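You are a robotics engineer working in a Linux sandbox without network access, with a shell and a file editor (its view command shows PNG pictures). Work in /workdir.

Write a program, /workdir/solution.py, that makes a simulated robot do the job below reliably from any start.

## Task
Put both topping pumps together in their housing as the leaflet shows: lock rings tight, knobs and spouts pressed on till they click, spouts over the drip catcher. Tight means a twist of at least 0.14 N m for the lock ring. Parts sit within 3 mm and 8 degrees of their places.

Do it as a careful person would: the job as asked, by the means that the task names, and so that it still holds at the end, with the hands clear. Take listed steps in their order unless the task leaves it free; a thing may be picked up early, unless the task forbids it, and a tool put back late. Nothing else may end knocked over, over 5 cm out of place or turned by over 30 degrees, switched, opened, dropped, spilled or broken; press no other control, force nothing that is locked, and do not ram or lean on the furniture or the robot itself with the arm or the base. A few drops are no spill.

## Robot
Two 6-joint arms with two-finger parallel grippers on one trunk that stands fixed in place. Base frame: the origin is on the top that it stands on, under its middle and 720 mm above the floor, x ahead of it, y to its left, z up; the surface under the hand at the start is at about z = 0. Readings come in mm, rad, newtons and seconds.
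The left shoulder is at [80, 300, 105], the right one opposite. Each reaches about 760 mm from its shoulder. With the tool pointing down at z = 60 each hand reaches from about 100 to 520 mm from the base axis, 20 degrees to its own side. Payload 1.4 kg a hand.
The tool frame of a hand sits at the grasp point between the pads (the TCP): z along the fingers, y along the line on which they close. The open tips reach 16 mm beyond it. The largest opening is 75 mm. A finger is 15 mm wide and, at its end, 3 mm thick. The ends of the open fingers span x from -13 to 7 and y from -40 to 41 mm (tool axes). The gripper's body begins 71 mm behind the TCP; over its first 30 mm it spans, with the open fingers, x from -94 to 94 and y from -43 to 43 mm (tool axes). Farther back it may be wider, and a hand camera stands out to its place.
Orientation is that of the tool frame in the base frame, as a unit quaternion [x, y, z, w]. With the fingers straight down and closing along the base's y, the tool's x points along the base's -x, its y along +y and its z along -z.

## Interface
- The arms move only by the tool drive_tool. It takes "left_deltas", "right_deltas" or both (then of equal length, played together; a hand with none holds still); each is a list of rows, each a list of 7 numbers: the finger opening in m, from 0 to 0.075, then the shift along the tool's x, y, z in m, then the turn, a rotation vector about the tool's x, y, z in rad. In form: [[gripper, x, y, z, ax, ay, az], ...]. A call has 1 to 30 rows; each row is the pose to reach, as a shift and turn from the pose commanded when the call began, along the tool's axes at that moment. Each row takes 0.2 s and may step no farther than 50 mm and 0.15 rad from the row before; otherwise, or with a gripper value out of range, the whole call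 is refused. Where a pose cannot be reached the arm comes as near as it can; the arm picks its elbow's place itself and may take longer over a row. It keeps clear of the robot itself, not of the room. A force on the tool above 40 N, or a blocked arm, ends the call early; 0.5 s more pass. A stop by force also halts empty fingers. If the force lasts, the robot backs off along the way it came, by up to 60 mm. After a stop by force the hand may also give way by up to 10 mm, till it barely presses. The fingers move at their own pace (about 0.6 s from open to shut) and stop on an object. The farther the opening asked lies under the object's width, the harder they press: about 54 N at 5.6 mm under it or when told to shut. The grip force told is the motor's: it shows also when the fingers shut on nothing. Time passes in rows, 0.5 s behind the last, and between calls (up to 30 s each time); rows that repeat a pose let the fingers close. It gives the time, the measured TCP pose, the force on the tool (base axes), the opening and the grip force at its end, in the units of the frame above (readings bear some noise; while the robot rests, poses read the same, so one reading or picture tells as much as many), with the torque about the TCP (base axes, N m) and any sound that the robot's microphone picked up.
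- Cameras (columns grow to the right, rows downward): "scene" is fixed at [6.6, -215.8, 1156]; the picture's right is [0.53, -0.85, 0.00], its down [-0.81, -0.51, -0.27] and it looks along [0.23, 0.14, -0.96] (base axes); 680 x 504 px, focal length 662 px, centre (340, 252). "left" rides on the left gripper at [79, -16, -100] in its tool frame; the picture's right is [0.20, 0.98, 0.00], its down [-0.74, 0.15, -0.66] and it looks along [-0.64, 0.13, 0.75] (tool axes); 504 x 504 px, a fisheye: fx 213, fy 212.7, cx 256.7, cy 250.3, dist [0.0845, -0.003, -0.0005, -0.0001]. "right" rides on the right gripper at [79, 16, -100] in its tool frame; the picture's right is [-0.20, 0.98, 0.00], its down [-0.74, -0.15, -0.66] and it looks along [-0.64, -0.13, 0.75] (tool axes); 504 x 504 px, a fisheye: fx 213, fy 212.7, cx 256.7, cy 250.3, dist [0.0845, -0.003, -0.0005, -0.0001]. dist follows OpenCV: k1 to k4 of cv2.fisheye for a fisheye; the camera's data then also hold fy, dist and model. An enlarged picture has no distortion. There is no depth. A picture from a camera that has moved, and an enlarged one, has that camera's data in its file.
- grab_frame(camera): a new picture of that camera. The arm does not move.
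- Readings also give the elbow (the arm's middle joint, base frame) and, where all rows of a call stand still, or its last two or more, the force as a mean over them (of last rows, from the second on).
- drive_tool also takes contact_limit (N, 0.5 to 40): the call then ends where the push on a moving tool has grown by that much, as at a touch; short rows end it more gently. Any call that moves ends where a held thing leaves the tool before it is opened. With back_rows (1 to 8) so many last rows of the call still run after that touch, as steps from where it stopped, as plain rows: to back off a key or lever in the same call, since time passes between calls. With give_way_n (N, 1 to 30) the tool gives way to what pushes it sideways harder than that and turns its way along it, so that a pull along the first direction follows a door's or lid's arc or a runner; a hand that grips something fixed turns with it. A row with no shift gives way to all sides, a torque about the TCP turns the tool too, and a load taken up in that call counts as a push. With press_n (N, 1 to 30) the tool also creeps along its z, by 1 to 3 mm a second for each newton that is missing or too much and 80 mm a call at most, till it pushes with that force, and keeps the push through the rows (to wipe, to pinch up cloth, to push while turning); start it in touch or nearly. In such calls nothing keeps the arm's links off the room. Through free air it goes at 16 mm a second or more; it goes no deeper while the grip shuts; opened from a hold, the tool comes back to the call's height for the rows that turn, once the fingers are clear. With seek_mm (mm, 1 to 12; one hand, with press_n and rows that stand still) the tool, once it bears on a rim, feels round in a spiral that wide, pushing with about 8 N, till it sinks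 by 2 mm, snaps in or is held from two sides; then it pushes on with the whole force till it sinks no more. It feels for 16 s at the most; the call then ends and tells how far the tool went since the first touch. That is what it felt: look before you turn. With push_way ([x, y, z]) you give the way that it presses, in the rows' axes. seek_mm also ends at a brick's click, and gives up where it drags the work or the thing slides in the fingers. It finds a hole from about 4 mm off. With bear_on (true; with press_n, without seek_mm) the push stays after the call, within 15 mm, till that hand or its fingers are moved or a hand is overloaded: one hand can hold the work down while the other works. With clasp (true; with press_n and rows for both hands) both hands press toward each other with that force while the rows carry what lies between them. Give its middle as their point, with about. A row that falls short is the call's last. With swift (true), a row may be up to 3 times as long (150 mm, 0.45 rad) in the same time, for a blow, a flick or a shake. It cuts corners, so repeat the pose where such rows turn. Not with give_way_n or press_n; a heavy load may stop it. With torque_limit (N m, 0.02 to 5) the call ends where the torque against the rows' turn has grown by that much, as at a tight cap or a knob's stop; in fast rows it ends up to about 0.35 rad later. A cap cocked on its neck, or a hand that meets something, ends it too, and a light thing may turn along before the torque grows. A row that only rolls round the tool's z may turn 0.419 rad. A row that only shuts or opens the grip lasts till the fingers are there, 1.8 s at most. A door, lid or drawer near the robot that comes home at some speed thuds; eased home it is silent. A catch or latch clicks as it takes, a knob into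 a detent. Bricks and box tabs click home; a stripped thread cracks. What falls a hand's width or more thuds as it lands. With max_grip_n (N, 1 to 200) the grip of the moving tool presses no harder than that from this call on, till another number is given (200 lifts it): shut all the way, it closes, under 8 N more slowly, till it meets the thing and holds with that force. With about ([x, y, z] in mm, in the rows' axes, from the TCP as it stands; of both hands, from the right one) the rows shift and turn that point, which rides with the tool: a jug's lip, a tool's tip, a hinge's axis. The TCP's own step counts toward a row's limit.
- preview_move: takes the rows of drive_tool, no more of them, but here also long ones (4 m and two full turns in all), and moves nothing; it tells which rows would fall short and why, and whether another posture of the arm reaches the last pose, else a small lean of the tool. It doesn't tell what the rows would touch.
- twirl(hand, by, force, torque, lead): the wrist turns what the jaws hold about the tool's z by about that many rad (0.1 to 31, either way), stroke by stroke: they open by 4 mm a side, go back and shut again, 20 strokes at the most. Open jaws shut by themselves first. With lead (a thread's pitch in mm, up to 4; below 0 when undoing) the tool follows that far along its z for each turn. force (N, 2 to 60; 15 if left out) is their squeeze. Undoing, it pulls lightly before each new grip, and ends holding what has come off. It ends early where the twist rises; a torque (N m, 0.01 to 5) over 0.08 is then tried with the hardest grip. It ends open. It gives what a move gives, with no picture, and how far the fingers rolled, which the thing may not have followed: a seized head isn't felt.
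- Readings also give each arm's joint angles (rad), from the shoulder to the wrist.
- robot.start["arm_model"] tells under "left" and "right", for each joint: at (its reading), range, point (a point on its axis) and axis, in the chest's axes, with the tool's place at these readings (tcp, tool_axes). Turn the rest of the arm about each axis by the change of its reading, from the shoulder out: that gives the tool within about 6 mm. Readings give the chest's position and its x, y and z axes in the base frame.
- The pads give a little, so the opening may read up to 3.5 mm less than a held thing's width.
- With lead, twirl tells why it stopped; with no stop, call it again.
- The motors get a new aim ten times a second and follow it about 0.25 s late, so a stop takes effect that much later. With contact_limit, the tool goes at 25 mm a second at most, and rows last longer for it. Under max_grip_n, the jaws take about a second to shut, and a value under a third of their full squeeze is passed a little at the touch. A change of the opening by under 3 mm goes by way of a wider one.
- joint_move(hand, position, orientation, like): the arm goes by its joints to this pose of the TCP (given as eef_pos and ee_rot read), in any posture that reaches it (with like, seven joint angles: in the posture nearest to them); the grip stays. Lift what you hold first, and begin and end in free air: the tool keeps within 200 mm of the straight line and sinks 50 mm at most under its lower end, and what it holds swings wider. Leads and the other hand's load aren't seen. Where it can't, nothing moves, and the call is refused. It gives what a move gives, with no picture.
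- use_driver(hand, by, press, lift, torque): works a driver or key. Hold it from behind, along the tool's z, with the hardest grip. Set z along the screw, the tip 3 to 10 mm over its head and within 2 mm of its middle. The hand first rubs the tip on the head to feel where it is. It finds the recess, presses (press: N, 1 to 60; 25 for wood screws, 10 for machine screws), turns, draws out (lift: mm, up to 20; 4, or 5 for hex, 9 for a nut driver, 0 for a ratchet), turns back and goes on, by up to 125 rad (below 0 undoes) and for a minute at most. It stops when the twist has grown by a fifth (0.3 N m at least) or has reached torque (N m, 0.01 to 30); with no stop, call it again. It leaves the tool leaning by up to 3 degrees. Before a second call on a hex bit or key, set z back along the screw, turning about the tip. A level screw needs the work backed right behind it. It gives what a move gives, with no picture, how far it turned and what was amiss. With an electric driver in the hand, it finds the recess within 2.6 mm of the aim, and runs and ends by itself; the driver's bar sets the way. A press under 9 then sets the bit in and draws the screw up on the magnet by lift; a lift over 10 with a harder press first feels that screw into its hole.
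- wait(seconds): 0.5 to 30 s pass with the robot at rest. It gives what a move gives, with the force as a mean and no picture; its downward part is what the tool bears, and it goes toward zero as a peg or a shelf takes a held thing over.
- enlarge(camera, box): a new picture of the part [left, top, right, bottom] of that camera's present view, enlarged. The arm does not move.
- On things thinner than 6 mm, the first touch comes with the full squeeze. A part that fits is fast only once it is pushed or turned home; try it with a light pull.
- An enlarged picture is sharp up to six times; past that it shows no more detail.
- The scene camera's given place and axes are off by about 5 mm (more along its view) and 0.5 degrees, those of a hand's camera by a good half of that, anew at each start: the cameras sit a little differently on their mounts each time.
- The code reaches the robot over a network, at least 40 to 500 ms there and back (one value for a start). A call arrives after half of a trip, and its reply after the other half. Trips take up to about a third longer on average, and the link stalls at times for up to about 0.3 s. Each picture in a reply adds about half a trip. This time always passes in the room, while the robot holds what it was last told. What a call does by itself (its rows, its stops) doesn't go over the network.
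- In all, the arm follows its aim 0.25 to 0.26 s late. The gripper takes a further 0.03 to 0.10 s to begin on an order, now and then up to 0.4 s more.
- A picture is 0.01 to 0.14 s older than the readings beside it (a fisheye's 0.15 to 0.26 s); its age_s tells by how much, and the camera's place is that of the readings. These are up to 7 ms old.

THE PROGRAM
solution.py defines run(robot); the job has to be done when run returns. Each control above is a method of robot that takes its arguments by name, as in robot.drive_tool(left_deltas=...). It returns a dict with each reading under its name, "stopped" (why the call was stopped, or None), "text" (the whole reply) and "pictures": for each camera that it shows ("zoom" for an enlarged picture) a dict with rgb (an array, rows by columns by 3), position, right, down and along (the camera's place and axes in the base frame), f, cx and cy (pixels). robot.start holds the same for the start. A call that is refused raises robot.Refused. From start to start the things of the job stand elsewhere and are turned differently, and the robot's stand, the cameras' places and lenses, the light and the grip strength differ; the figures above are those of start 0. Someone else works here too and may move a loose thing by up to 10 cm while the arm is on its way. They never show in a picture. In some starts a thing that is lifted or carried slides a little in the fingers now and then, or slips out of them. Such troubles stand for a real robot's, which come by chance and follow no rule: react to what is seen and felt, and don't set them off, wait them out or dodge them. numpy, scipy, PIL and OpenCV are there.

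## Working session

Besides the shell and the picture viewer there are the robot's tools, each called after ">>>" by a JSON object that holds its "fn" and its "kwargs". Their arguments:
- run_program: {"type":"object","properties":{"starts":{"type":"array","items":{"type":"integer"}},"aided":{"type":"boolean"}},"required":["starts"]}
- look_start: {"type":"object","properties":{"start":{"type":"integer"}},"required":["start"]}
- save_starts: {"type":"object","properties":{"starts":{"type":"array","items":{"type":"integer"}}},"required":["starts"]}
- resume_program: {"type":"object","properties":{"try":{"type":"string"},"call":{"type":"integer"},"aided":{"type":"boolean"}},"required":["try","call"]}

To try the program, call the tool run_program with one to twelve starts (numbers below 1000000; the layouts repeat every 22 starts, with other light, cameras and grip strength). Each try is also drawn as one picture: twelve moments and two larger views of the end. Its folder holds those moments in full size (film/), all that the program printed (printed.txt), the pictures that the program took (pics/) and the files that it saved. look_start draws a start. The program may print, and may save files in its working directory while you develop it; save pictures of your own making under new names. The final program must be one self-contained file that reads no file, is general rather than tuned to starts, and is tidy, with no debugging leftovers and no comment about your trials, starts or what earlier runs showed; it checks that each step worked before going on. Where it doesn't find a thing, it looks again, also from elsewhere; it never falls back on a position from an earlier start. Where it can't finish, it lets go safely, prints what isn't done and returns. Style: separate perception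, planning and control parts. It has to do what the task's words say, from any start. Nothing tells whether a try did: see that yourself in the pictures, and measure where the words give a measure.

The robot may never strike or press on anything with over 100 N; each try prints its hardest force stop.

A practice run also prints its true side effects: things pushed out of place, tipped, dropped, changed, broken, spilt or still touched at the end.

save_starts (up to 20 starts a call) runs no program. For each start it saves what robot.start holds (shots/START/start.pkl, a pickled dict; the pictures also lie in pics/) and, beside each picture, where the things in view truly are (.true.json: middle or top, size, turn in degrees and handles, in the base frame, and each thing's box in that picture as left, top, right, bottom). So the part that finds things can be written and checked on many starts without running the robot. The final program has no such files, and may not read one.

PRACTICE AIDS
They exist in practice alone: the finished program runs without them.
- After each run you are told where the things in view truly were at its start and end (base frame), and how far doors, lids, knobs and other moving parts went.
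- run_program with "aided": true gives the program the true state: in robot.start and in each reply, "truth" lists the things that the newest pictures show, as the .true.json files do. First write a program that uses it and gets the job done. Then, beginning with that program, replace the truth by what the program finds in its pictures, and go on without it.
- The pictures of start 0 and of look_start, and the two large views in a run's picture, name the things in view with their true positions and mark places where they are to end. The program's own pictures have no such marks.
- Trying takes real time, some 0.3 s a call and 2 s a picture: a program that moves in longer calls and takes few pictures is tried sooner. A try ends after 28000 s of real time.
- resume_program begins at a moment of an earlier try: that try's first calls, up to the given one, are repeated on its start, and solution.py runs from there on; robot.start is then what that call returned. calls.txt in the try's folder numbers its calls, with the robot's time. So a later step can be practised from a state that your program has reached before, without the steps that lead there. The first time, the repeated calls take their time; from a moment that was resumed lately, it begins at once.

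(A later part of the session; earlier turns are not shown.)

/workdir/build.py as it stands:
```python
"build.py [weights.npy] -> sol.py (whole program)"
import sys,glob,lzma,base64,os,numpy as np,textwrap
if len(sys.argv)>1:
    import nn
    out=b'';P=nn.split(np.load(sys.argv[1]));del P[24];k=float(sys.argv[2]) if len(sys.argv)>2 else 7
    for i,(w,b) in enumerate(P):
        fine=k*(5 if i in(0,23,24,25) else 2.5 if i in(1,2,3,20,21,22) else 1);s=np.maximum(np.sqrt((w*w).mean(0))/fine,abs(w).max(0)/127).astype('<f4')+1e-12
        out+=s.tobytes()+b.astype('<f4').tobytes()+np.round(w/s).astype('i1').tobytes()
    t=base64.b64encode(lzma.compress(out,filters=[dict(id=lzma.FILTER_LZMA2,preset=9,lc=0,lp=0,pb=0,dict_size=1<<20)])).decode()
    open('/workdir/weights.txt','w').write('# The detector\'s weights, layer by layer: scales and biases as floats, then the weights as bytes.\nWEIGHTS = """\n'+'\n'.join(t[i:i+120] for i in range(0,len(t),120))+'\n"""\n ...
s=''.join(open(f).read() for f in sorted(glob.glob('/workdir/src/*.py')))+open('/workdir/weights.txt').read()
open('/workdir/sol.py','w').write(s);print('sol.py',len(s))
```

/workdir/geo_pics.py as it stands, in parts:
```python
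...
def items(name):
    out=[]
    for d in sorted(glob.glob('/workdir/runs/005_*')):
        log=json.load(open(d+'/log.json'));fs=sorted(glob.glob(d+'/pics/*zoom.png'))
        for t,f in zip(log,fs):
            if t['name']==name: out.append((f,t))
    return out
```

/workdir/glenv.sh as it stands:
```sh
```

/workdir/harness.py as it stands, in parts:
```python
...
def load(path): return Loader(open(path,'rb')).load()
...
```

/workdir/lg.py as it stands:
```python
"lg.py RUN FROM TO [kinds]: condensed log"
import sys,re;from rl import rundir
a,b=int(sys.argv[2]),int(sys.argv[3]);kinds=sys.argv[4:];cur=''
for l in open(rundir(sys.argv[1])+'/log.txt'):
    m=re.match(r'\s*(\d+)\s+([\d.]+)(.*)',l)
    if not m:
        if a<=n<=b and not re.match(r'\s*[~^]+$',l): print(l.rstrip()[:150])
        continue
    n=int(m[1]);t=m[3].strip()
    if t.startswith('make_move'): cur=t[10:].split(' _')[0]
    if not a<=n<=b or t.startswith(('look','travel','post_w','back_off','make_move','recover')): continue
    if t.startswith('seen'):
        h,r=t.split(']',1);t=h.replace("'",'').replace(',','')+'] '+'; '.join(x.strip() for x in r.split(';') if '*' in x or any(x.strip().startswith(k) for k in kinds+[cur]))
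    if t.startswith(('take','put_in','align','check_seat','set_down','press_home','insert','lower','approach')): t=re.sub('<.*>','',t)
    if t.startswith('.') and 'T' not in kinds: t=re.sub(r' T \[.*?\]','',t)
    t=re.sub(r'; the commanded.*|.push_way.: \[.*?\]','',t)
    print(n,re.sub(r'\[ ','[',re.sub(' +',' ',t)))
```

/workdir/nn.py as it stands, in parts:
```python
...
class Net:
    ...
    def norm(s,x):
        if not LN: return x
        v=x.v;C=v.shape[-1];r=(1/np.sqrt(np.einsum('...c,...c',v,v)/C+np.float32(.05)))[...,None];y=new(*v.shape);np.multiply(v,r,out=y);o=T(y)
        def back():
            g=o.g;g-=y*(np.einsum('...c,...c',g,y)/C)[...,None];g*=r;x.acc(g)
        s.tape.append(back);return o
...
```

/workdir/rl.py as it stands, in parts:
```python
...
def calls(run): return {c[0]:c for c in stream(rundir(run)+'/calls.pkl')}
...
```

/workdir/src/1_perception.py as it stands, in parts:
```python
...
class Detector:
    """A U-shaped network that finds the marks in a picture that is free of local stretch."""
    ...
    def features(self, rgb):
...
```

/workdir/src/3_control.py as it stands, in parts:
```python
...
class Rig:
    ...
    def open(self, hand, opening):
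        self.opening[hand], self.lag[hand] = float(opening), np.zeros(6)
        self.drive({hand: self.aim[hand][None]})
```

```bash
cd /workdir && cat label.py; cat nn.py | head -120
```

```text
"label.py RUN:START... [-v]: labels the real pictures of aided harness runs -> data/rRUN.pkl   (. ./glenv.sh first)"
from rl import *
import synth,sol,glr,kin
from synth import MESH,KP,CLS,PG,loc,WK
from OpenGL.GL import *
from sol import carry,inv,norm,unit,SHAPES,lean
from harness import NAME
KIND={'left board':'blue','right board':'teal','brown knob':'brown','red knob':'red'};N=640;TG=glr.Target(N,N,3);rng=np.random.default_rng(0)
for k in('blue','teal'): MESH[k]=[glr.Mesh(synth.models.build(k),synth.MATS)]
det=sol.Detector()
def check(v,truth):
    "per thing: 1 good, 0 wrong, None unknown"
    P={}
    for i,(k,T,h,f) in enumerate(v['things']):
        m=carry(T,SHAPES[k].middle[None])[0];c=[u for u in truth if u['name']==NAME.get(k)]
        if c:
            u=min(c,key=lambda u:norm(u['centre']-m))
            if norm(u['centre']-m)<60 or len(c)==2: P[i]=(m,np.array(u['centre']),u)
    ok=[None]*len(v['things'])
    if len(P)<4: return ok,[]
    a,b=[np.array([p[k] for p in P.values()]) for k in(0,1)];A=np.c_[(b-b.mean(0))/300,np.ones(len(b))];w=np.ones(len(a))
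    for k in range(10):
        G=np.linalg.solve(A.T@(w[:,None]*A)+np.diag([.02,.02,.3,1e-6]),A.T@(w[:,None]*(a-b)));e=norm(a-b-A@G,axis=1);w=1/(1+(e/max(1.5,20*.6**k))**2)
    for (i,(m,c,u)),e in zip(P.items(),e):
        k,T=v['things'][i][:2];d=np.degrees(lean(T));dt=0 if k=='ball' else min(abs(d-u['tilt']),abs(180-d-u['tilt']) if k=='spring' else 999)
        ok[i]=int(e<(3.5 if k=='spout' else 2.6) and dt<(3 if SHAPES[k].radius>40 and k!='spout' else 6))
    return ok,[u for u in truth if all(u is not p[2] or not ok[i] for i,p in P.items())]
def labels(p,v,ok,cams,stray):
    O=[(KIND.get(k,k),T) for k,T,h,f in v['things']];ok=list(ok)
    for h,(q,w) in v['tools'].items():
        F=cams[h].links(q);G=v['pose']@inv(v['mount']) if h==v['cam'] else F[-1]
        O+=[('palm',G),('finger',G@synth.tr(0,w/2,0)),('finger',G@np.diag([1.,-1,1,1])@synth.tr(0,w/2,0)),('l4',F[3]),('l3',F[2]),('l2',F[1]),('base',synth.tr(60,kin.BASE[h][1],0))]+[('cam'+h,G)]*(h!=v['cam'])
        ok+=[int(h==v['cam'])]*(len(O)-len(ok))
    O.append(('mast',np.eye(4)));H,W=p['rgb'].shape[:2];R=sol.rays_of(p,np.array([[W/2,H/2],[0,0],[W,0],[0,H],[W,H]]));a=min(np.arccos((R[1:]@R[0]).min()),1.1)
    C=v['pose']@inv(sol.levelling(R[0]));fp=N/2/np.tan(a);Ci=inv(C);TG.use();glUseProgram(PG);glUniformMatrix4fv(loc(PG,'VP'),1,True,(glr.proj(fp,N/2,N/2,N,N)@Ci).astype('f4'))
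    for i,(k,T) in enumerate(O): glUniformMatrix4fv(loc(PG,'M'),1,True,T.astype('f4'));glUniform1f(loc(PG,'id'),i+1);MESH[k][0].draw()
    ids=TG.read(0)[...,3];D=TG.read(1)[...,3];L=[]
    for i,(k,T) in enumerate(O):
        for name,pt,rho in KP.get(k,[]):
            P=carry(T,np.array([pt],float));Xc=carry(inv(v['pose']),P)[0];X=carry(Ci,P)[0];uo=sol.pixels_of(p,Xc)
            if X[2]<25 or (uo<-30).any() or (uo>[W+30,H+30]).any(): continue
            sc=(norm(Xc)+Xc[2])/2/p['f'];up=fp*X[:2]/X[2]+(N-1)/2;s=X[2]/fp;a,b=np.clip(up-rho/s*1.5,0,N).astype(int),np.clip(up+rho/s*1.5+2,0,N).astype(int);y,x=np.nonzero(ids[a[1]:b[1],a[0]:b[0]]==i+1);y+=a[1];x+=a[0];z=D[y,x]
            vis=(((x-(N-1)/2)*z/fp-X[0])**2+((y-(N-1)/2)*z/fp-X[1])**2+(z-X[2])**2<rho*rho).sum()*s*s*unit(X)[2]/(np.pi*rho*rho)
            if not ok[i] or not sol.in_picture(p['raw'],Xc,1): L.append((CLS.index(name),*uo,sc,-int(min(7,1+5/sc)),0))
            elif vis>.025 and sc<5: L.append((CLS.index(name),*uo,sc,vis>.09 and sc<2.8,WK[k]*(1+2*(i<len(v['things']) and bool(v['things'][i][2] or v['things'][i][3])))))
            elif sc<5: L.append((CLS.index(name),*uo,sc,0,0))
    lost=v['unsure']|{k for k,s in SHAPES.items() if sum(t[0]==k for t in v['things'])<s.count}|{k for k in NAME for u in stray if u['name']==NAME[k]}
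    return np.float32(L).reshape(-1,6),{c for k in lost for c in SHAPES[k].mark_ids}
for run in [a for a in sys.argv[1:] if a[0]!='-']:
    import harness
    d=rundir(run);C=calls(run);V=[v for v in stream(d+'/views.pkl') if v['call'] in C and C[v['call']][1]!='start' and v['call']<int(os.environ.get('UPTO',1e9))];cams=harness.load(max(glob.glob(d+'/ck*.pkl'),key=os.path.getmtime)).world.cameras;out=[];S={}
    import leaffit
    if V[0]['call']<45: LF,_,q=leaffit.fit([(pic(run,C[v['call']]),v['pose']) for v in V if v['call']<45],([T[0,3] for k,T,h,f in V[-1]['things'] if k=='right board'][0]+260,[T[1,3] for k,T,h,f in V[-1]['things'] if k=='housing'][0]));print('leaflet',_[:3].round(),round(q,2),end=' ')
    else: LF,q=[T for k,T,h,f in V[-1]['things'] if k=='leaflet'][0],0
    for v in V: v['things']=[t for t in v['things'] if t[0]!='leaflet']+[('leaflet',LF,None,False)]
    for v in V:
        raw=pic(run,C[v['call']]);v['ok'],v['stray']=check(v,C[v['call']][3].get('truth') or []);seen=sol.placed(sol.View(0,'',raw,det,None,None).seen,v['pose']);v['fit']=0
        for k,T,h,f in v['things']:
            i,j,ag=sol.best_pairs(carry(T,SHAPES[k].marks),SHAPES[k].mark_ids,seen,1.5);S.setdefault(k,[]).append((*carry(T,SHAPES[k].marks).ravel(),ag@seen['trust'][j]));v['fit']+=ag@seen['trust'][j]
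    S={k:np.array(s) for k,s in S.items()}
    for v in V:
        if v['fit']<2.5: continue
        v['ok'][-1]=1 if q>.085 else None;v['unsure']=set()
        for i,(k,T,h,f) in enumerate(v['things']):
            if v['ok'][i] is None: s=S[k];s=np.sort(s[abs(s[:,:-1]-carry(T,SHAPES[k].marks).ravel()).max(1)<2.5,-1])[-3:];v['ok'][i]=int(s.sum()>min(1.1*len(SHAPES[k].marks),5));v['unsure']|=set() if v['ok'][i] or f and k in('ball','spring') else {k}
        raw=pic(run,C[v['call']]);p=dict(sol.unstretched(raw),raw=raw);L,lost=labels(p,v,v['ok'],cams,v['stray']);w=L[:,5]*(L[:,4]>0)/np.maximum(L[:,3],.5)**2;hw=np.array(p['rgb'].shape[1::-1])
        for k in range(3):
            if w.sum()<.3 or hw.min()<240: break
            c=np.clip(L[rng.choice(len(L),p=w/w.sum()),1:3]+rng.uniform(-60,60,2)-120,0,hw-240).astype(int);M=L[:,:5].copy();M[:,1:3]-=c;w=w*np.where((abs(M[:,1:3]-120)<100).all(1),.02,1)
            M=np.vstack([M[(abs(M[:,1:3]-120)<150).all(1)],np.float32([(c_,120,120,1,-60) for c_ in lost]).reshape(-1,5)]);out.append((np.ascontiguousarray(p['rgb'][c[1]:c[1]+240,c[0]:c[0]+240]),M))
    print(run,len(V),'views',len(out),'crops',int(sum((L[:,4]>0).sum() for _,L in out)),'labels',flush=True)
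    if '-v' in sys.argv:
        from mont import mont
        mont([synth.draw(out[i][0],(lambda L:L[L[:,4]>0])(out[i][1]),1.5) for i in rng.permutation(len(out))[:12]],'/tmp/m.png',4)
    else: pickle.dump([(cv2.imencode('.jpg',im[...,::-1],[cv2.IMWRITE_JPEG_QUALITY,95,cv2.IMWRITE_JPEG_SAMPLING_FACTOR,cv2.IMWRITE_JPEG_SAMPLING_FACTOR_444])[1].tobytes(),L) for im,L in out],open(f'/workdir/data/r{os.path.basename(d)}.pkl','wb'))
"tiny CNN trainer. Tensors are (N,H+1,W+1,C) with a shared zero border, inside a zero margin."
import numpy as np,ctypes as ct
from kps import K
_g.argtypes=[ct.c_int]*3+[I]*3+[ct.c_float,V,I,V,I,ct.c_float,V,I];_g.restype=None
_c=ct.CDLL(None);_c.mallopt(-3,1<<25);_c.mallopt(-1,1<<30)
def new(N,H,W,C):
    m=(W+4)*C;b=np.empty(N*H*W*C+2*m,'f4');b[:m]=0;b[-m:]=0;return b[m:-m].reshape(N,H,W,C)
def border(x): x[:,-1]=0;x[:,:,-1]=0;return x
import os;LN=int(os.environ.get('LN',1));AUX=.5;CH=3*512;WO=WS=1;WX=0;RNG=np.random.default_rng()
def conv3(x,w,y,beta):
    N,H,W,C=x.shape;O=y.shape[3];P=N*H*W;px,pw,py=x.ctypes.data,w.ctypes.data,y.ctypes.data
    for s in range(0,P,CH):
        n=min(CH,P-s)
        for ph in range(3):
            for d in range(3): _g(101,111,111,(n-ph+2)//3,O,3*C,1.,px+4*C*(s+ph+(d-1)*W-1),3*C,pw+12*d*C*O,O,1. if d else beta,py+4*O*(s+ph),3*O)
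def wgrad3(x,g,dw):
    N,H,W,C=x.shape;O=g.shape[3];P=N*H*W;px,pw,pg=x.ctypes.data,dw.ctypes.data,g.ctypes.data
    for s in range(0,P,CH):
        n=min(CH,P-s)
        for ph in range(3):
            for d in range(3): _g(101,112,111,3*C,O,(n-ph+2)//3,1.,px+4*C*(s+ph+(d-1)*W-1),3*C,pg+4*O*(s+ph),3*O,1.,pw+12*d*C*O,O)
F=lambda x:x.reshape(-1,x.shape[-1])
def s2d(x):
    N,H,W,C=x.shape;h,w=H//2,W//2;y=new(N,h+1,w+1,4*C)
    for i in(0,1): y[:,:h,:w,i*2*C:(i+1)*2*C]=x[:,i:-1:2,:-1].reshape(N,h,w,2*C)
    return border(y)
def d2s(y):
    N,h,w,C=y.shape;h-=1;w-=1;C//=4;x=new(N,2*h+1,2*w+1,C)
    for i in(0,1): x[:,i:-1:2,:-1].reshape(N,h,w,2*C)[:]=y[:,:h,:w,i*2*C:(i+1)*2*C]
    return border(x)
class T:
    def __init__(s,v): s.v=v;s.g=None
    def acc(s,g):
        if s.g is None: s.g=g
        else: s.g+=g
SPEC=[(3,12,16),(3,64,32),(3,32,48),(1,192,64),(3,64,32),(3,32,64),(1,256,64),(3,64,48),(3,48,64),(1,256,48),(3,48,32),(3,32,48),(1,48,256),(3,64,48),(3,48,64),(1,64,256),(3,64,32),(3,32,64),(3,64,32),(3,32,64),(1,64,192),(3,48,32),(3,32,48),(1,48,96),(1,64,K),(1,96,K),(1,96,4*K)]
SMALL={5,8,11,12,14,15,17,19,20,22};NP=sum((k*k*c+1)*o for k,c,o in SPEC)
def split(f):
    o=0;P=[]
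    for k,c,n in SPEC: m=k*k*c*n;P.append((f[o:o+m].reshape(-1,n),f[o+m:o+m+n]));o+=m+n
    return P
def init(f,rng):
    for i,(w,b) in enumerate(split(f)): w[:]=rng.normal(size=w.shape)*np.sqrt(2/len(w))*(.25 if i in SMALL else .05 if i>23 else .75 if i in(2,3) else .6 if i in(6,9) else 1);b[:]=-8.5 if i==25 else -5.7 if i==24 else 0
ONES=np.ones(400000,'f4')
class Net:
    def __init__(s,f): s.P=split(f);s.gf=np.zeros(NP,'f4');s.G=split(s.gf);s.track=0;s.mu=[0]*len(SPEC);s.rate=[.3]*len(SPEC);s.lev=[0]*len(SPEC)
    def conv(s,x,relu=False,i=None):
        if i is None: i=s.i;s.i+=1
        k,C,O=SPEC[i];w,b=s.P[i];y=new(*x.v.shape[:3],O)
        if k==3: conv3(x.v,w,y,0.)
        else: np.matmul(F(x.v),w,out=F(y))
        y.reshape(-1,y.shape[2]*O)[:]+=np.tile(b,y.shape[2])
        if s.track:
            a=s.track;st=max(1,y.shape[1]//12);s.mu[i]=(1-a)*s.mu[i]+a*F(x.v[:,:-1:st,:-1:st]).mean(0)
            if relu: v=F(y[:,:-1:st,:-1:st]);s.rate[i]=(1-a)*s.rate[i]+a*(v>0).mean(0);s.lev[i]=v.std(0).mean()
        if relu: np.maximum(y,0,out=y)
        o=T(border(y))
        def back():
            g=border(o.g)
            if relu: g*=y>0
            s.G[i][1][:]+=ONES[:len(F(g))]@F(g)
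            if k==3: wgrad3(x.v,g,s.G[i][0])
            else: s.G[i][0][:]+=F(x.v).T@F(g)
            if i==0: return
            d=new(*x.v.shape)
            if k==3: conv3(g,np.ascontiguousarray(w.reshape(9,C,O)[::-1].transpose(0,2,1)),d,0.)
            else: np.matmul(F(g),w.T,out=F(d))
            x.acc(d)
        s.tape.append(back);return o
    def map(s,x,f,g): o=T(f(x.v));s.tape.append(lambda:x.acc(g(o.g)));return o
    def add(s,a,b):   # b is a fresh linear output
        b.v+=a.v;o=T(b.v)
        def back():
            b.g=o.g
            if a.g is None: a.g=new(*o.g.shape);a.g[:]=o.g
            else: a.g+=o.g
        s.tape.append(back);return o
    def norm(s,x):
        if not LN: return x
        v=x.v;C=v.shape[-1];r=(1/np.sqrt(np.einsum('...c,...c',v,v)/C+np.float32(.05)))[...,None];y=new(*v.shape);np.multiply(v,r,out=y);o=T(y)
        def back():
            g=o.g;g-=y*(np.einsum('...c,...c',g,y)/C)[...,None];g*=r;x.acc(g)
        s.tape.append(back);return o
    def features(s,x):
        s.i=0;s.tape=[];c=s.conv;res=lambda x,n=s.norm:s.add(x,c(c(n(x),True)));dn=lambda x:s.map(x,s2d,d2s);up=lambda x,k:s.add(k,s.map(c(x),d2s,s2d))
        a4=c(c(dn(c(T(s2d(x)),True)),True),True);a8=res(c(dn(a4)));a16=res(c(dn(a8)));x=res(c(dn(a16)))
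        x=res(up(x,a16));s.aux=c(x,i=24);x=res(res(up(x,a8)));x=res(up(x,a4),lambda x:x);f=c(x,True);return f,c(f,i=25)
LUT=((np.sqrt(np.arange(256)/255+.03)-.7)*4).astype('f4')
def prep(ims):
    import cv2
    x=new(len(ims),ims[0].shape[0]+1,ims[0].shape[1]+1,3)
    for i,im in enumerate(ims): x[i,:-1,:-1]=cv2.LUT(im,LUT)
    return border(x)
def step(net,ims,Ls,masks=None,train=True):
    "labels: class,u,v,mm per px,state (1 good, 0 ignore)"
    f,h=net.features(prep(ims));z=h.v;n=np.concatenate([np.full(len(L),i) for i,L in enumerate(Ls)]).astype(int);L=np.vstack(Ls);c=L[:,0].astype(int);H=z.shape[1]-1
    pw=np.float32([(max(L_[:,4].sum(),12)/12)**-.6 for L_ in Ls]);u=(L[:,1:3]-1.5)/4;cell=np.floor(u).astype(int)[:,None]+np.array([[0,0],[1,0],[0,1],[1,1]]);cell=np.concatenate([cell,np.round(u[:,None]+RNG.normal(size=(len(u),0,2))*np.clip(1.6/L[:,3],.9,2.5)[:,None,None]).astype(int)],1);off=u[:,None]-cell;bil=(1-abs(off)).prod(-1);bil[:,4:]=0;ok=((cell>=0)&(cell<H)).all(-1)
    g=new(*z.shape);np.negative(z,out=g);np.clip(g,-30,25,out=g);np.exp(g,out=g);g+=1;np.divide(pw[:,None,None,None],g,out=g)
    for j in np.nonzero(L[:,4]<=0)[0]: x,y=cell[j,0];r=1-int(L[j,4]);g[n[j],max(y-r,0):max(y+2+r,0),max(x-r,0):max(x+2+r,0),c[j]]=0
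    if masks is not None:
        for i,m in enumerate(masks):
            if m is not None: g[i,:-1,:-1]*=m
    j,k=np.nonzero(ok&(L[:,4:5]>0));x,y=cell[j,k].T;ix=(n[j],y,x,c[j]);t=bil[j,k];w=pw[n[j]];p=1/(1+np.exp(-z[ix].clip(-30,30)));g[tuple(a[k<4] for a in ix)]=(p*w)[k<4];border(g);lh=(F(g).T@ONES[:len(F(g))]).sum()-(w*t*np.log(p/(t+1e-9))).sum()-(w*t).sum();np.subtract.at(g,ix,w*t)
    W,b=net.P[-1];ft=f.v[n[j],y,x];r=np.arange(len(j));o=(ft@W+b).reshape(-1,K,4)[r,c[j]];e=(o[:,:2]-off[j,k])*4;d=np.sqrt((e*e).sum(1)+.003);ex=np.exp(o[:,2].clip(-6,3));sg=.05+ex;es=o[:,3]-np.log(L[j,3]);w2=w*np.where(k<4,(.7*t+.075)*(.35+np.minimum(p/(t+.02),1)),WX)
    go=np.zeros((len(j),K,4),'f4');go[r,c[j]]=np.c_[WO*1.2*4*e/(d*np.sqrt(sg+.1))[:,None]*.5,WS*.4*(2/sg-d/sg**2).clip(-6/sg)*ex,WS*3*np.clip(es/.03,-1,1)]*w2[:,None];go=go.reshape(len(j),4*K)
    za=net.aux.v;ua=(L[:,1:3]-7.5)/16;ca=np.floor(ua).astype(int)[:,None]+np.array([[0,0],[1,0],[0,1],[1,1]]);ba=(1-abs(ua[:,None]-ca)).prod(-1);ja,ka=np.nonzero(((ca>=0)&(ca<za.shape[1]-1)).all(-1));ia=(n[ja],ca[ja,ka,1],ca[ja,ka,0],c[ja]);good=L[ja,4]>0
    ta=np.zeros(za.shape,'f4');np.add.at(ta,ia,ba[ja,ka]*good);ga=new(*za.shape);pa=1/(1+np.exp(-za.clip(-25,25)));ga[:]=(pa-ta.clip(0,1))*pw[:,None,None,None]*AUX;ib=tuple(a[~good] for a in ia);ga[ib]=np.minimum(ga[ib],0)
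    if masks is not None:
        for i,m in enumerate(masks):
            if m is not None: ga[i]=0
    net.aux.g=border(ga);la=(border(pa-ta-ta*np.log(pa/(ta+1e-9))).sum((1,2,3))*pw).sum()
    if train:
        net.G[-1][0][:]+=ft.T@go;net.G[-1][1][:]+=go.sum(0);h.g=g;net.tape.pop()();np.add.at(f.g,(n[j],y,x),go@W.T)
        while net.tape: net.tape.pop()()
    return np.array([(w*t).sum(),lh,(w*t*np.log(d)).sum(),(w*t*abs(es)).sum(),la])
def detect(net,im,thr=.15):
    import cv2
    H,W=im.shape[:2];f,h=net.features(prep([cv2.copyMakeBorder(im,0,-H%32,0,-W%32,cv2.BORDER_REPLICATE)]));net.tape=[];p=1/(1+np.exp(-h.v[0,:-1,:-1].clip(-30,30)));s=p[1:,1:]+p[1:,:-1]+p[:-1,1:]+p[:-1,:-1]
    y,x,c=np.nonzero((s>thr)&(s==cv2.dilate(s,np.ones((3,3)))));Y=y[:,None]+[0,0,1,1];X=x[:,None]+[0,1,0,1];w=p[Y,X,c[:,None]];w/=w.sum(1)[:,None];Wt,b=net.P[-1]
```

```bash
cd /workdir && cp ema.npy ema_a.npy && python3 build.py ema_a.npy && cat > t_tta.py <<'E'
from rl import *
import sol,time
det=sol.Detector();rng=np.random.default_rng(0);D=[]
for f in sys.argv[1:]: d=pickle.load(open(f'data/r{f}.pkl','rb'));D+=[d[i] for i in rng.permutation(len(d))[:70]]
def heat(im,k):
    for a in (0,1):
        if k>>a&1: im=np.flip(im,a)
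    if k&4: im=im.swapaxes(0,1)
    h=det.features(np.ascontiguousarray(im))[1]
    if k&4: h=h.swapaxes(0,1)
    for a in (0,1):
        if k>>a&1: h=np.flip(h,a)
    return h
V={'1':[0],'2':[0,3],'2t':[0,5],'4':[0,3,5,6]};R={(v,m):([],[]) for v in V for m in 'pl'};n=0;t0=time.process_time();cl=[]
for j,L in D:
    im=np.pad(cv2.imdecode(np.frombuffer(j,'u1'),1)[...,::-1],((0,16),(0,16),(0,0)),'edge');H={k:heat(im,k) for k in V['4']};G=L[(L[:,4]>0)&(abs(L[:,1:3]-120)<100).all(1)&(L[:,3]<1.6)];n+=len(G);cl+=list(G[:,0])
    for (v,m),(tp,fp) in R.items():
        s=lambda z:1/(1+np.exp(-z.clip(-30,30)));h=np.mean([s(H[k]) for k in V[v]],0) if m=='p' else s(np.mean([H[k] for k in V[v]],0))
        M=h[1:,1:]+h[1:,:-1]+h[:-1,1:]+h[:-1,:-1];y,x,c=np.nonzero((M>.03)&(M==cv2.dilate(M,np.ones((3,3)))));P=np.c_[x,y]*4+3.5;w=M[y,x,c]
        for g in G: tp.append(np.r_[0,w[(c==g[0])&(np.linalg.norm(P-g[1:3],axis=1)<6.5)]].max())
        for p,ci,wi in zip(P,c,w):
            l=L[L[:,0]==ci]
            if (abs(p-120)<100).all() and not(np.linalg.norm(l[:,1:3]-p,axis=1)<8-4*l[:,4].clip(None,0)).any(): fp.append(wi)
print((time.process_time()-t0)/len(D)/4,n/len(D))
for k,(tp,fp) in R.items(): tp,fp=np.array(tp),np.array(fp);print(k,' '.join(f'{t}: {(tp>t).mean():.2f}/{(fp>t).sum()/len(D):.2f}' for t in(.03,.06,.1,.2,.4)))
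cl=np.array(cl);tp=np.array(R['1','p'][0]);print('; '.join(f'{m} {(tp[cl==i]>.2).mean():.2f}/{(tp[cl==i]>.06).mean():.2f}' for i,m in enumerate(sol.MARKS)))
E
python3 t_tta.py 017_start44 017_start61 017_start75 017_start80
```

```text
sol.py 498220
0.012257921469642857 7.017857142857143
('1', 'p') 0.03: 0.85/18.31 0.06: 0.82/9.82 0.1: 0.79/5.72 0.2: 0.72/2.21 0.4: 0.59/0.58
('1', 'l') 0.03: 0.85/18.31 0.06: 0.82/9.82 0.1: 0.79/5.72 0.2: 0.72/2.21 0.4: 0.59/0.58
('2', 'p') 0.03: 0.87/18.10 0.06: 0.84/9.26 0.1: 0.81/5.18 0.2: 0.74/1.83 0.4: 0.61/0.45
('2', 'l') 0.03: 0.86/13.99 0.06: 0.83/7.19 0.1: 0.79/4.01 0.2: 0.71/1.43 0.4: 0.59/0.38
('2t', 'p') 0.03: 0.86/18.25 0.06: 0.84/9.54 0.1: 0.81/5.20 0.2: 0.74/1.86 0.4: 0.61/0.45
('2t', 'l') 0.03: 0.85/14.49 0.06: 0.82/7.49 0.1: 0.79/4.05 0.2: 0.72/1.44 0.4: 0.60/0.37
('4', 'p') 0.03: 0.87/18.02 0.06: 0.85/8.97 0.1: 0.81/4.95 0.2: 0.73/1.62 0.4: 0.62/0.38
('4', 'l') 0.03: 0.86/12.56 0.06: 0.83/6.47 0.1: 0.79/3.38 0.2: 0.71/1.12 0.4: 0.59/0.27
ball 0.85/1.00; spring end 0.89/0.96; rod tip 0.70/0.83; piston 0.92/0.96; ring top 0.91/0.93; ring foot 0.76/0.80; brown cap 1.00/1.00; knob foot 0.86/1.00; red cap 1.00/1.00; stub 0.76/0.94; collar 0.89/0.94; first bend 0.93/0.93; second bend 0.93/0.93; nozzle 0.87/0.93; neck 0.88/0.91; socket 0.80/0.89; barrel foot 0.06/0.33; lid front 0.84/0.92; lid back 0.82/0.86; jar rim 0.71/0.78; jar foot 0.33/0.50; catcher corner 0.70/0.96; outer corner 0.68/0.80; inner corner 0.74/0.82; tray corner 0.29/0.77; brown label 0.16/0.27; red label 0.21/0.29; board corner 0.65/0.84; cup 0.40/0.65; ball seat 0.94/0.97; spring peg 0.84/0.88; plunger seat 0.94/0.94; spout seat 0.96/0.96; spout rest 0.57/0.86; step 1 nan/nan; step 4 nan/nan; step 7 0.80/0.80; step 10 0.86/1.00; plan view 1.00/1.00; fingertip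 0.44/0.67/workdir/t_tta.py:26: RuntimeWarning: Mean of empty slice.
  cl=np.array(cl);tp=np.array(R['1','p'][0]);print('; '.join(f'{m} {(tp[cl==i]>.2).mean():.2f}/{(tp[cl==i]>.06).mean():.2f}' for i,m in enumerate(sol.MARKS)))
numpy/_core/_methods.py:144: RuntimeWarning: invalid value encountered in scalar divide
  ret = ret.dtype.type(ret / rcount)
```

```bash
cd /workdir && echo "0.35 1" > ctl.txt; python3 lg.py 017:80 40 381 | grep "\*\|SETB\|plan\|-> lower\|seek\|thud" | cut -c1-170 | sed 's/\(lower -\?[0-9]*\.[0-9]\)[0-9]*/\1/' | head -120
```

```text
49 seen [s16 r13 l18] jar [2.4 -1.8 -0.2] 0/0; *jar [-1.5 1.8 1.2] 1/1
49 SETBACK the jar slid in the fingers
49 plan <jar left from [245. 49. 135.] to [245. 45. 12.] w57.6 g[-1. 3.6 94.6] gz[-0. 0.3 -0.9] tilt 20/19> 0.1s
53 seen [s16 r12 l18] jar [2.4 -1.9 -0.2] 0/0; *jar [-1.1 0.8 1.6] 0/0
55 -> lower 2.9
61 plan <jar right from [535. -247. 50.] to [348. 27. 12.] w2.2 g[28. 0. 88.] gz[-0. -0.3 -0.9] tilt 20/20> 0.1s
74 seen [s11 l12 r27] *jar [0.9 0.4 0.5] 0/0
76 -> lower 1.7
82 plan <body left from [419. 271. 65.] to [241. 29. 26.] w33.5 g[2.1 -2.1 109.2] gz[-0.4 0.4 -0.9] tilt 30/30> 0.3s
95 seen [s26 r19 l30] *body [0.4 0.2 0.6] 1/1
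97 -> lower -3.6
100 seen [s21 r17 l24] *body [0.6 0.8 0.6] 1/1
104 seen [s19 r17 l23] *body [1.4 0.4 0.7] 1/1
105 -> lower 2.2
111 plan <body right from [416. -125. 65.] to [345. 12. 27.] w33.5 g[3. 0. 109.2] gz[-0.5 0. -0.9] tilt 30/30> 0.1s
120 SETBACK stopped in row 6 (right hand): the held thing left the tool
126 plan <body right from [416. -124. 65.] to [345. 13. 26.] w33.5 g[4.2 -0. 108.2] gz[-0.7 0. -0.7] tilt 45/45> 0.1s
138 seen [s14 l14 r11] *body [0.5 0.1 1. ] 1/2
142 seen [s14 l14 r12] *body [0.4 0.5 1.1] 1/2
144 -> lower -2.4
147 seen [s13 l10 r8] *body [-0.5 0.7 0.1] 2/1
151 seen [s13 l11 r8] *body [-2.5 0.4 1. ] 1/1
152 -> lower 9.2
156 seen [s12 l9 r7] *body [-1.1 1.2 -0.3] 0/2
160 seen [s12 l8 r7] *body [-1.7 1. 0.3] 1/2
161 -> lower 2.9
167 plan <ball left from [154. 212. 8.] to [242. 29. 140.] w16.0 g[-0. 0. 20.] gz[0. 0. -1.] tilt 0/25> 0.5s
180 seen [s28 r39 l34] *ball [-0.4 0.2 -0.5] 25/25
184 seen [s29 r37 l34] *ball [0.2 1.1 -0.5] 25/25
185 -> lower -0.9
187 . l 1 [243.8 31.7 162.6] F [-0.3 -0.1 0.8] w 42.6 heard: thud
191 plan <ball left from [454. 147. 8.] to [346. 13. 139.] w16.0 g[-0. 0. 20.] gz[0. 0. -1.] tilt 12/25> 0.1s
202 seen [s23 r36 l30] *ball [-1.4 1.5 -0.9] 26/18
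206 seen [s24 r35 l27] *ball [-0.7 1.9 -1.3] 25/17
207 -> lower -4.1
209 . l 1 [342.7 19. 154. ] F [0.5 0. 0.6] w 19.9 heard: thud
213 plan <spring left from [148. 72. 35.] to [241. 28. 114.] w23.5 g[0. 0. 58.] gz[0.3 0. -0.9] tilt 20/20> 1.4s
225 seen [s25 r14 l34] *spring [0.3 0.5 1.1] 0/1
229 seen [s25 r14 l36] *spring [0.3 0.2 -0.2] 1/1
231 -> lower -1.7
237 plan <spring left from [452. 45. 35.] to [347. 18. 115.] w23.5 g[0. 0. 58.] gz[0.3 0. -0.9] tilt 20/20> 0.3s
250 seen [s18 r29 l22] *spring [-0.2 0.6 -0.4] 1/1
254 seen [s21 r28 l25] *spring [-0.3 0.7 -0.2] 1/1
258 seen [s21 r31 l27] *spring [-2.1 1.8 -0.2] 2/1
260 -> lower -2.4
266 plan <plunger left from [303. 304. 51.] to [241. 27. 104.] w10.0 g[0. 0. 70.] gz[0.3 0. -0.9] tilt 20/20> 1.0s
276 seen [s29 r29 l40] *plunger [0.8 1.1 1.2] 1/1
280 seen [s30 r29 l39] *plunger [0.2 0.9 0.4] 0/1
282 -> lower 2.1
288 plan <plunger right from [459. -7. 42.] to [344. 21. 112.] w10.0 g[0. 0. 70.] gz[0.5 0. -0.9] tilt 30/29> 0.3s
299 seen [s15 l25 r32] *plunger [-0.5 -0.3 -0.3] 4/4
303 seen [s15 l25 r31] *plunger [0.4 -0.7 -0.7] 4/4
304 -> lower 36.9
308 seen [s15 l25 r28] *plunger [-0.3 0.2 0.6] 4/4
312 seen [s16 l24 r30] *plunger [0.2 0.4 -0.1] 3/4
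314 -> lower 2.2
320 plan <ring left from [500. 371. 16.] to [241. 27. 134.] w46.0 g[-1.4 0. 12.8] gz[0.3 0. -0.9] tilt 20/20> 0.6s
333 seen [s28 r20 l37] *ring [0.4 0.5 1.6] 0/14
337 seen [s27 r20 l38] *ring [0.2 -0.5 1.4] 0/15
339 -> lower -2.1
342 seen [s24 r27 l32] *ring [1.2 0.7 0.7] 1/15
344 . l 1 {'press_n': 5, 'seek_mm': 5, } [245.8 28.9 151.4] F [-0. -0.2 6.2] w 45.9 stopped in row 1 (left hand): it sank and bears again, or is held from two sides
344 -> lower 6.6
350 plan <ring right from [297. -105. 18.] to [345. 19. 142.] w46.0 g[-5. 0. 17.7] gz[0.5 0. -0.9] tilt 29/29> 0.2s
363 seen [s9 l27 r31] *ring [0.2 0. 1. ] 4/4
367 seen [s9 l26 r31] *ring [1.3 -1.4 0.6] 4/4
369 -> lower -2.6
372 seen [s12 l24 r21] *ring [0.3 0. -0.6] 4/4
374 . r 1 {'press_n': 5, 'seek_mm': 5, } [333.7 21.3 160.8] F [0.1 -1.6 6.8] w 46.1 the right tool went since the first touch: [-5.6, -1.1, -0.3]
375 -> lower 1.2
```

```bash
cd /workdir && cat > tr.py <<'E'
"tr.py RUN:START name from to: truth of a kind whenever it changes"
from rl import *
C=calls(sys.argv[1]);last=[]
for n,c in C.items():
    if int(sys.argv[3])<=n<=int(sys.argv[4]):
        for u in c[3].get('truth') or []:
            if sys.argv[2] in u['name']:
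                s=np.r_[u['centre'],u['tilt'],u.get('turn',u.get('yaw',0)) or 0]
                if not any(abs(s-l).max()<1.5 for l in last): last.append(s);print(n,u['name'],s.round(1).tolist())
E
python3 tr.py 017:80 body 160 480;python3 tr.py 017:80 ring 376 480 | grep -v spring; python3 rl.py 017:80 384 424 469 -s=1.2 -p
```

```text
160 pump body [241.0, 44.0, 83.0, 0.0, 171.0]
160 pump body [346.0, 28.0, 101.0, 2.0, 171.0]
161 pump body [345.0, 30.0, 85.0, 1.0, 172.0]
163 pump body [344.0, 30.0, 83.0, 0.0, 172.0]
210 pump body [336.0, 41.0, 121.0, 1.0, 171.0]
214 pump body [339.0, 41.0, 92.0, 3.0, -179.0]
374 pump body [337.0, 40.0, 92.0, 4.0, 177.0]
375 pump body [339.0, 40.0, 93.0, 4.0, 177.0]
377 pump body [339.0, 40.0, 91.0, 6.0, 177.0]
387 pump body [343.0, 37.0, 90.0, 2.0, 172.0]
389 pump body [344.0, 37.0, 88.0, 5.0, 172.0]
402 pump body [344.0, 36.0, 90.0, 2.0, 170.0]
411 pump body [346.0, 36.0, 88.0, 5.0, 171.0]
412 pump body [345.0, 36.0, 88.0, 5.0, 169.0]
416 pump body [347.0, 36.0, 88.0, 5.0, 169.0]
417 pump body [343.0, 28.0, 83.0, 0.0, 171.0]
444 pump body [345.0, 28.0, 83.0, 0.0, 171.0]
376 lock ring [238.0, 28.0, 143.0, 0.0, 15.0]
376 lock ring [339.0, 20.0, 151.0, 4.0, 59.0]
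377 lock ring [343.0, 19.0, 150.0, 6.0, 59.0]
387 lock ring [341.0, 19.0, 148.0, 2.0, -75.0]
389 lock ring [341.0, 16.0, 145.0, 5.0, -75.0]
392 lock ring [341.0, 17.0, 145.0, 4.0, -173.0]
397 lock ring [341.0, 18.0, 146.0, 2.0, 52.0]
399 lock ring [341.0, 16.0, 143.0, 5.0, 52.0]
402 lock ring [341.0, 19.0, 146.0, 2.0, -84.0]
404 lock ring [342.0, 16.0, 142.0, 5.0, -83.0]
407 lock ring [342.0, 18.0, 144.0, 2.0, 142.0]
409 lock ring [341.0, 16.0, 141.0, 5.0, 142.0]
411 lock ring [343.0, 16.0, 141.0, 5.0, 142.0]
412 lock ring [341.0, 16.0, 141.0, 5.0, 49.0]
416 lock ring [343.0, 16.0, 140.0, 5.0, 50.0]
417 lock ring [340.0, 12.0, 137.0, 0.0, 52.0]
426 lock ring [343.0, 13.0, 137.0, 0.0, 52.0]
427 lock ring [341.0, 12.0, 137.0, 0.0, 50.0]Traceback (most recent call last):
  File "/workdir/rl.py", line 27, in <module>
    run=sys.argv[1];C=calls(run);V={v['call']:v for v in stream(rundir(run)+'/views.pkl')};det=sol.Detector();N=[min(k for k in C if k>=int(a) and C[k][1] in('grab_frame','enlarge')) for a in sys.argv[2:] if a[0]!='-']
                                                                                                                 ~~~^^^^^^^^^^^^^^^^^^^^^^^^^^^^^^^^^^^^^^^^^^^^^^^^^^^^^^^^^^^^^^^^^^
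ValueError: min() iterable argument is empty
```

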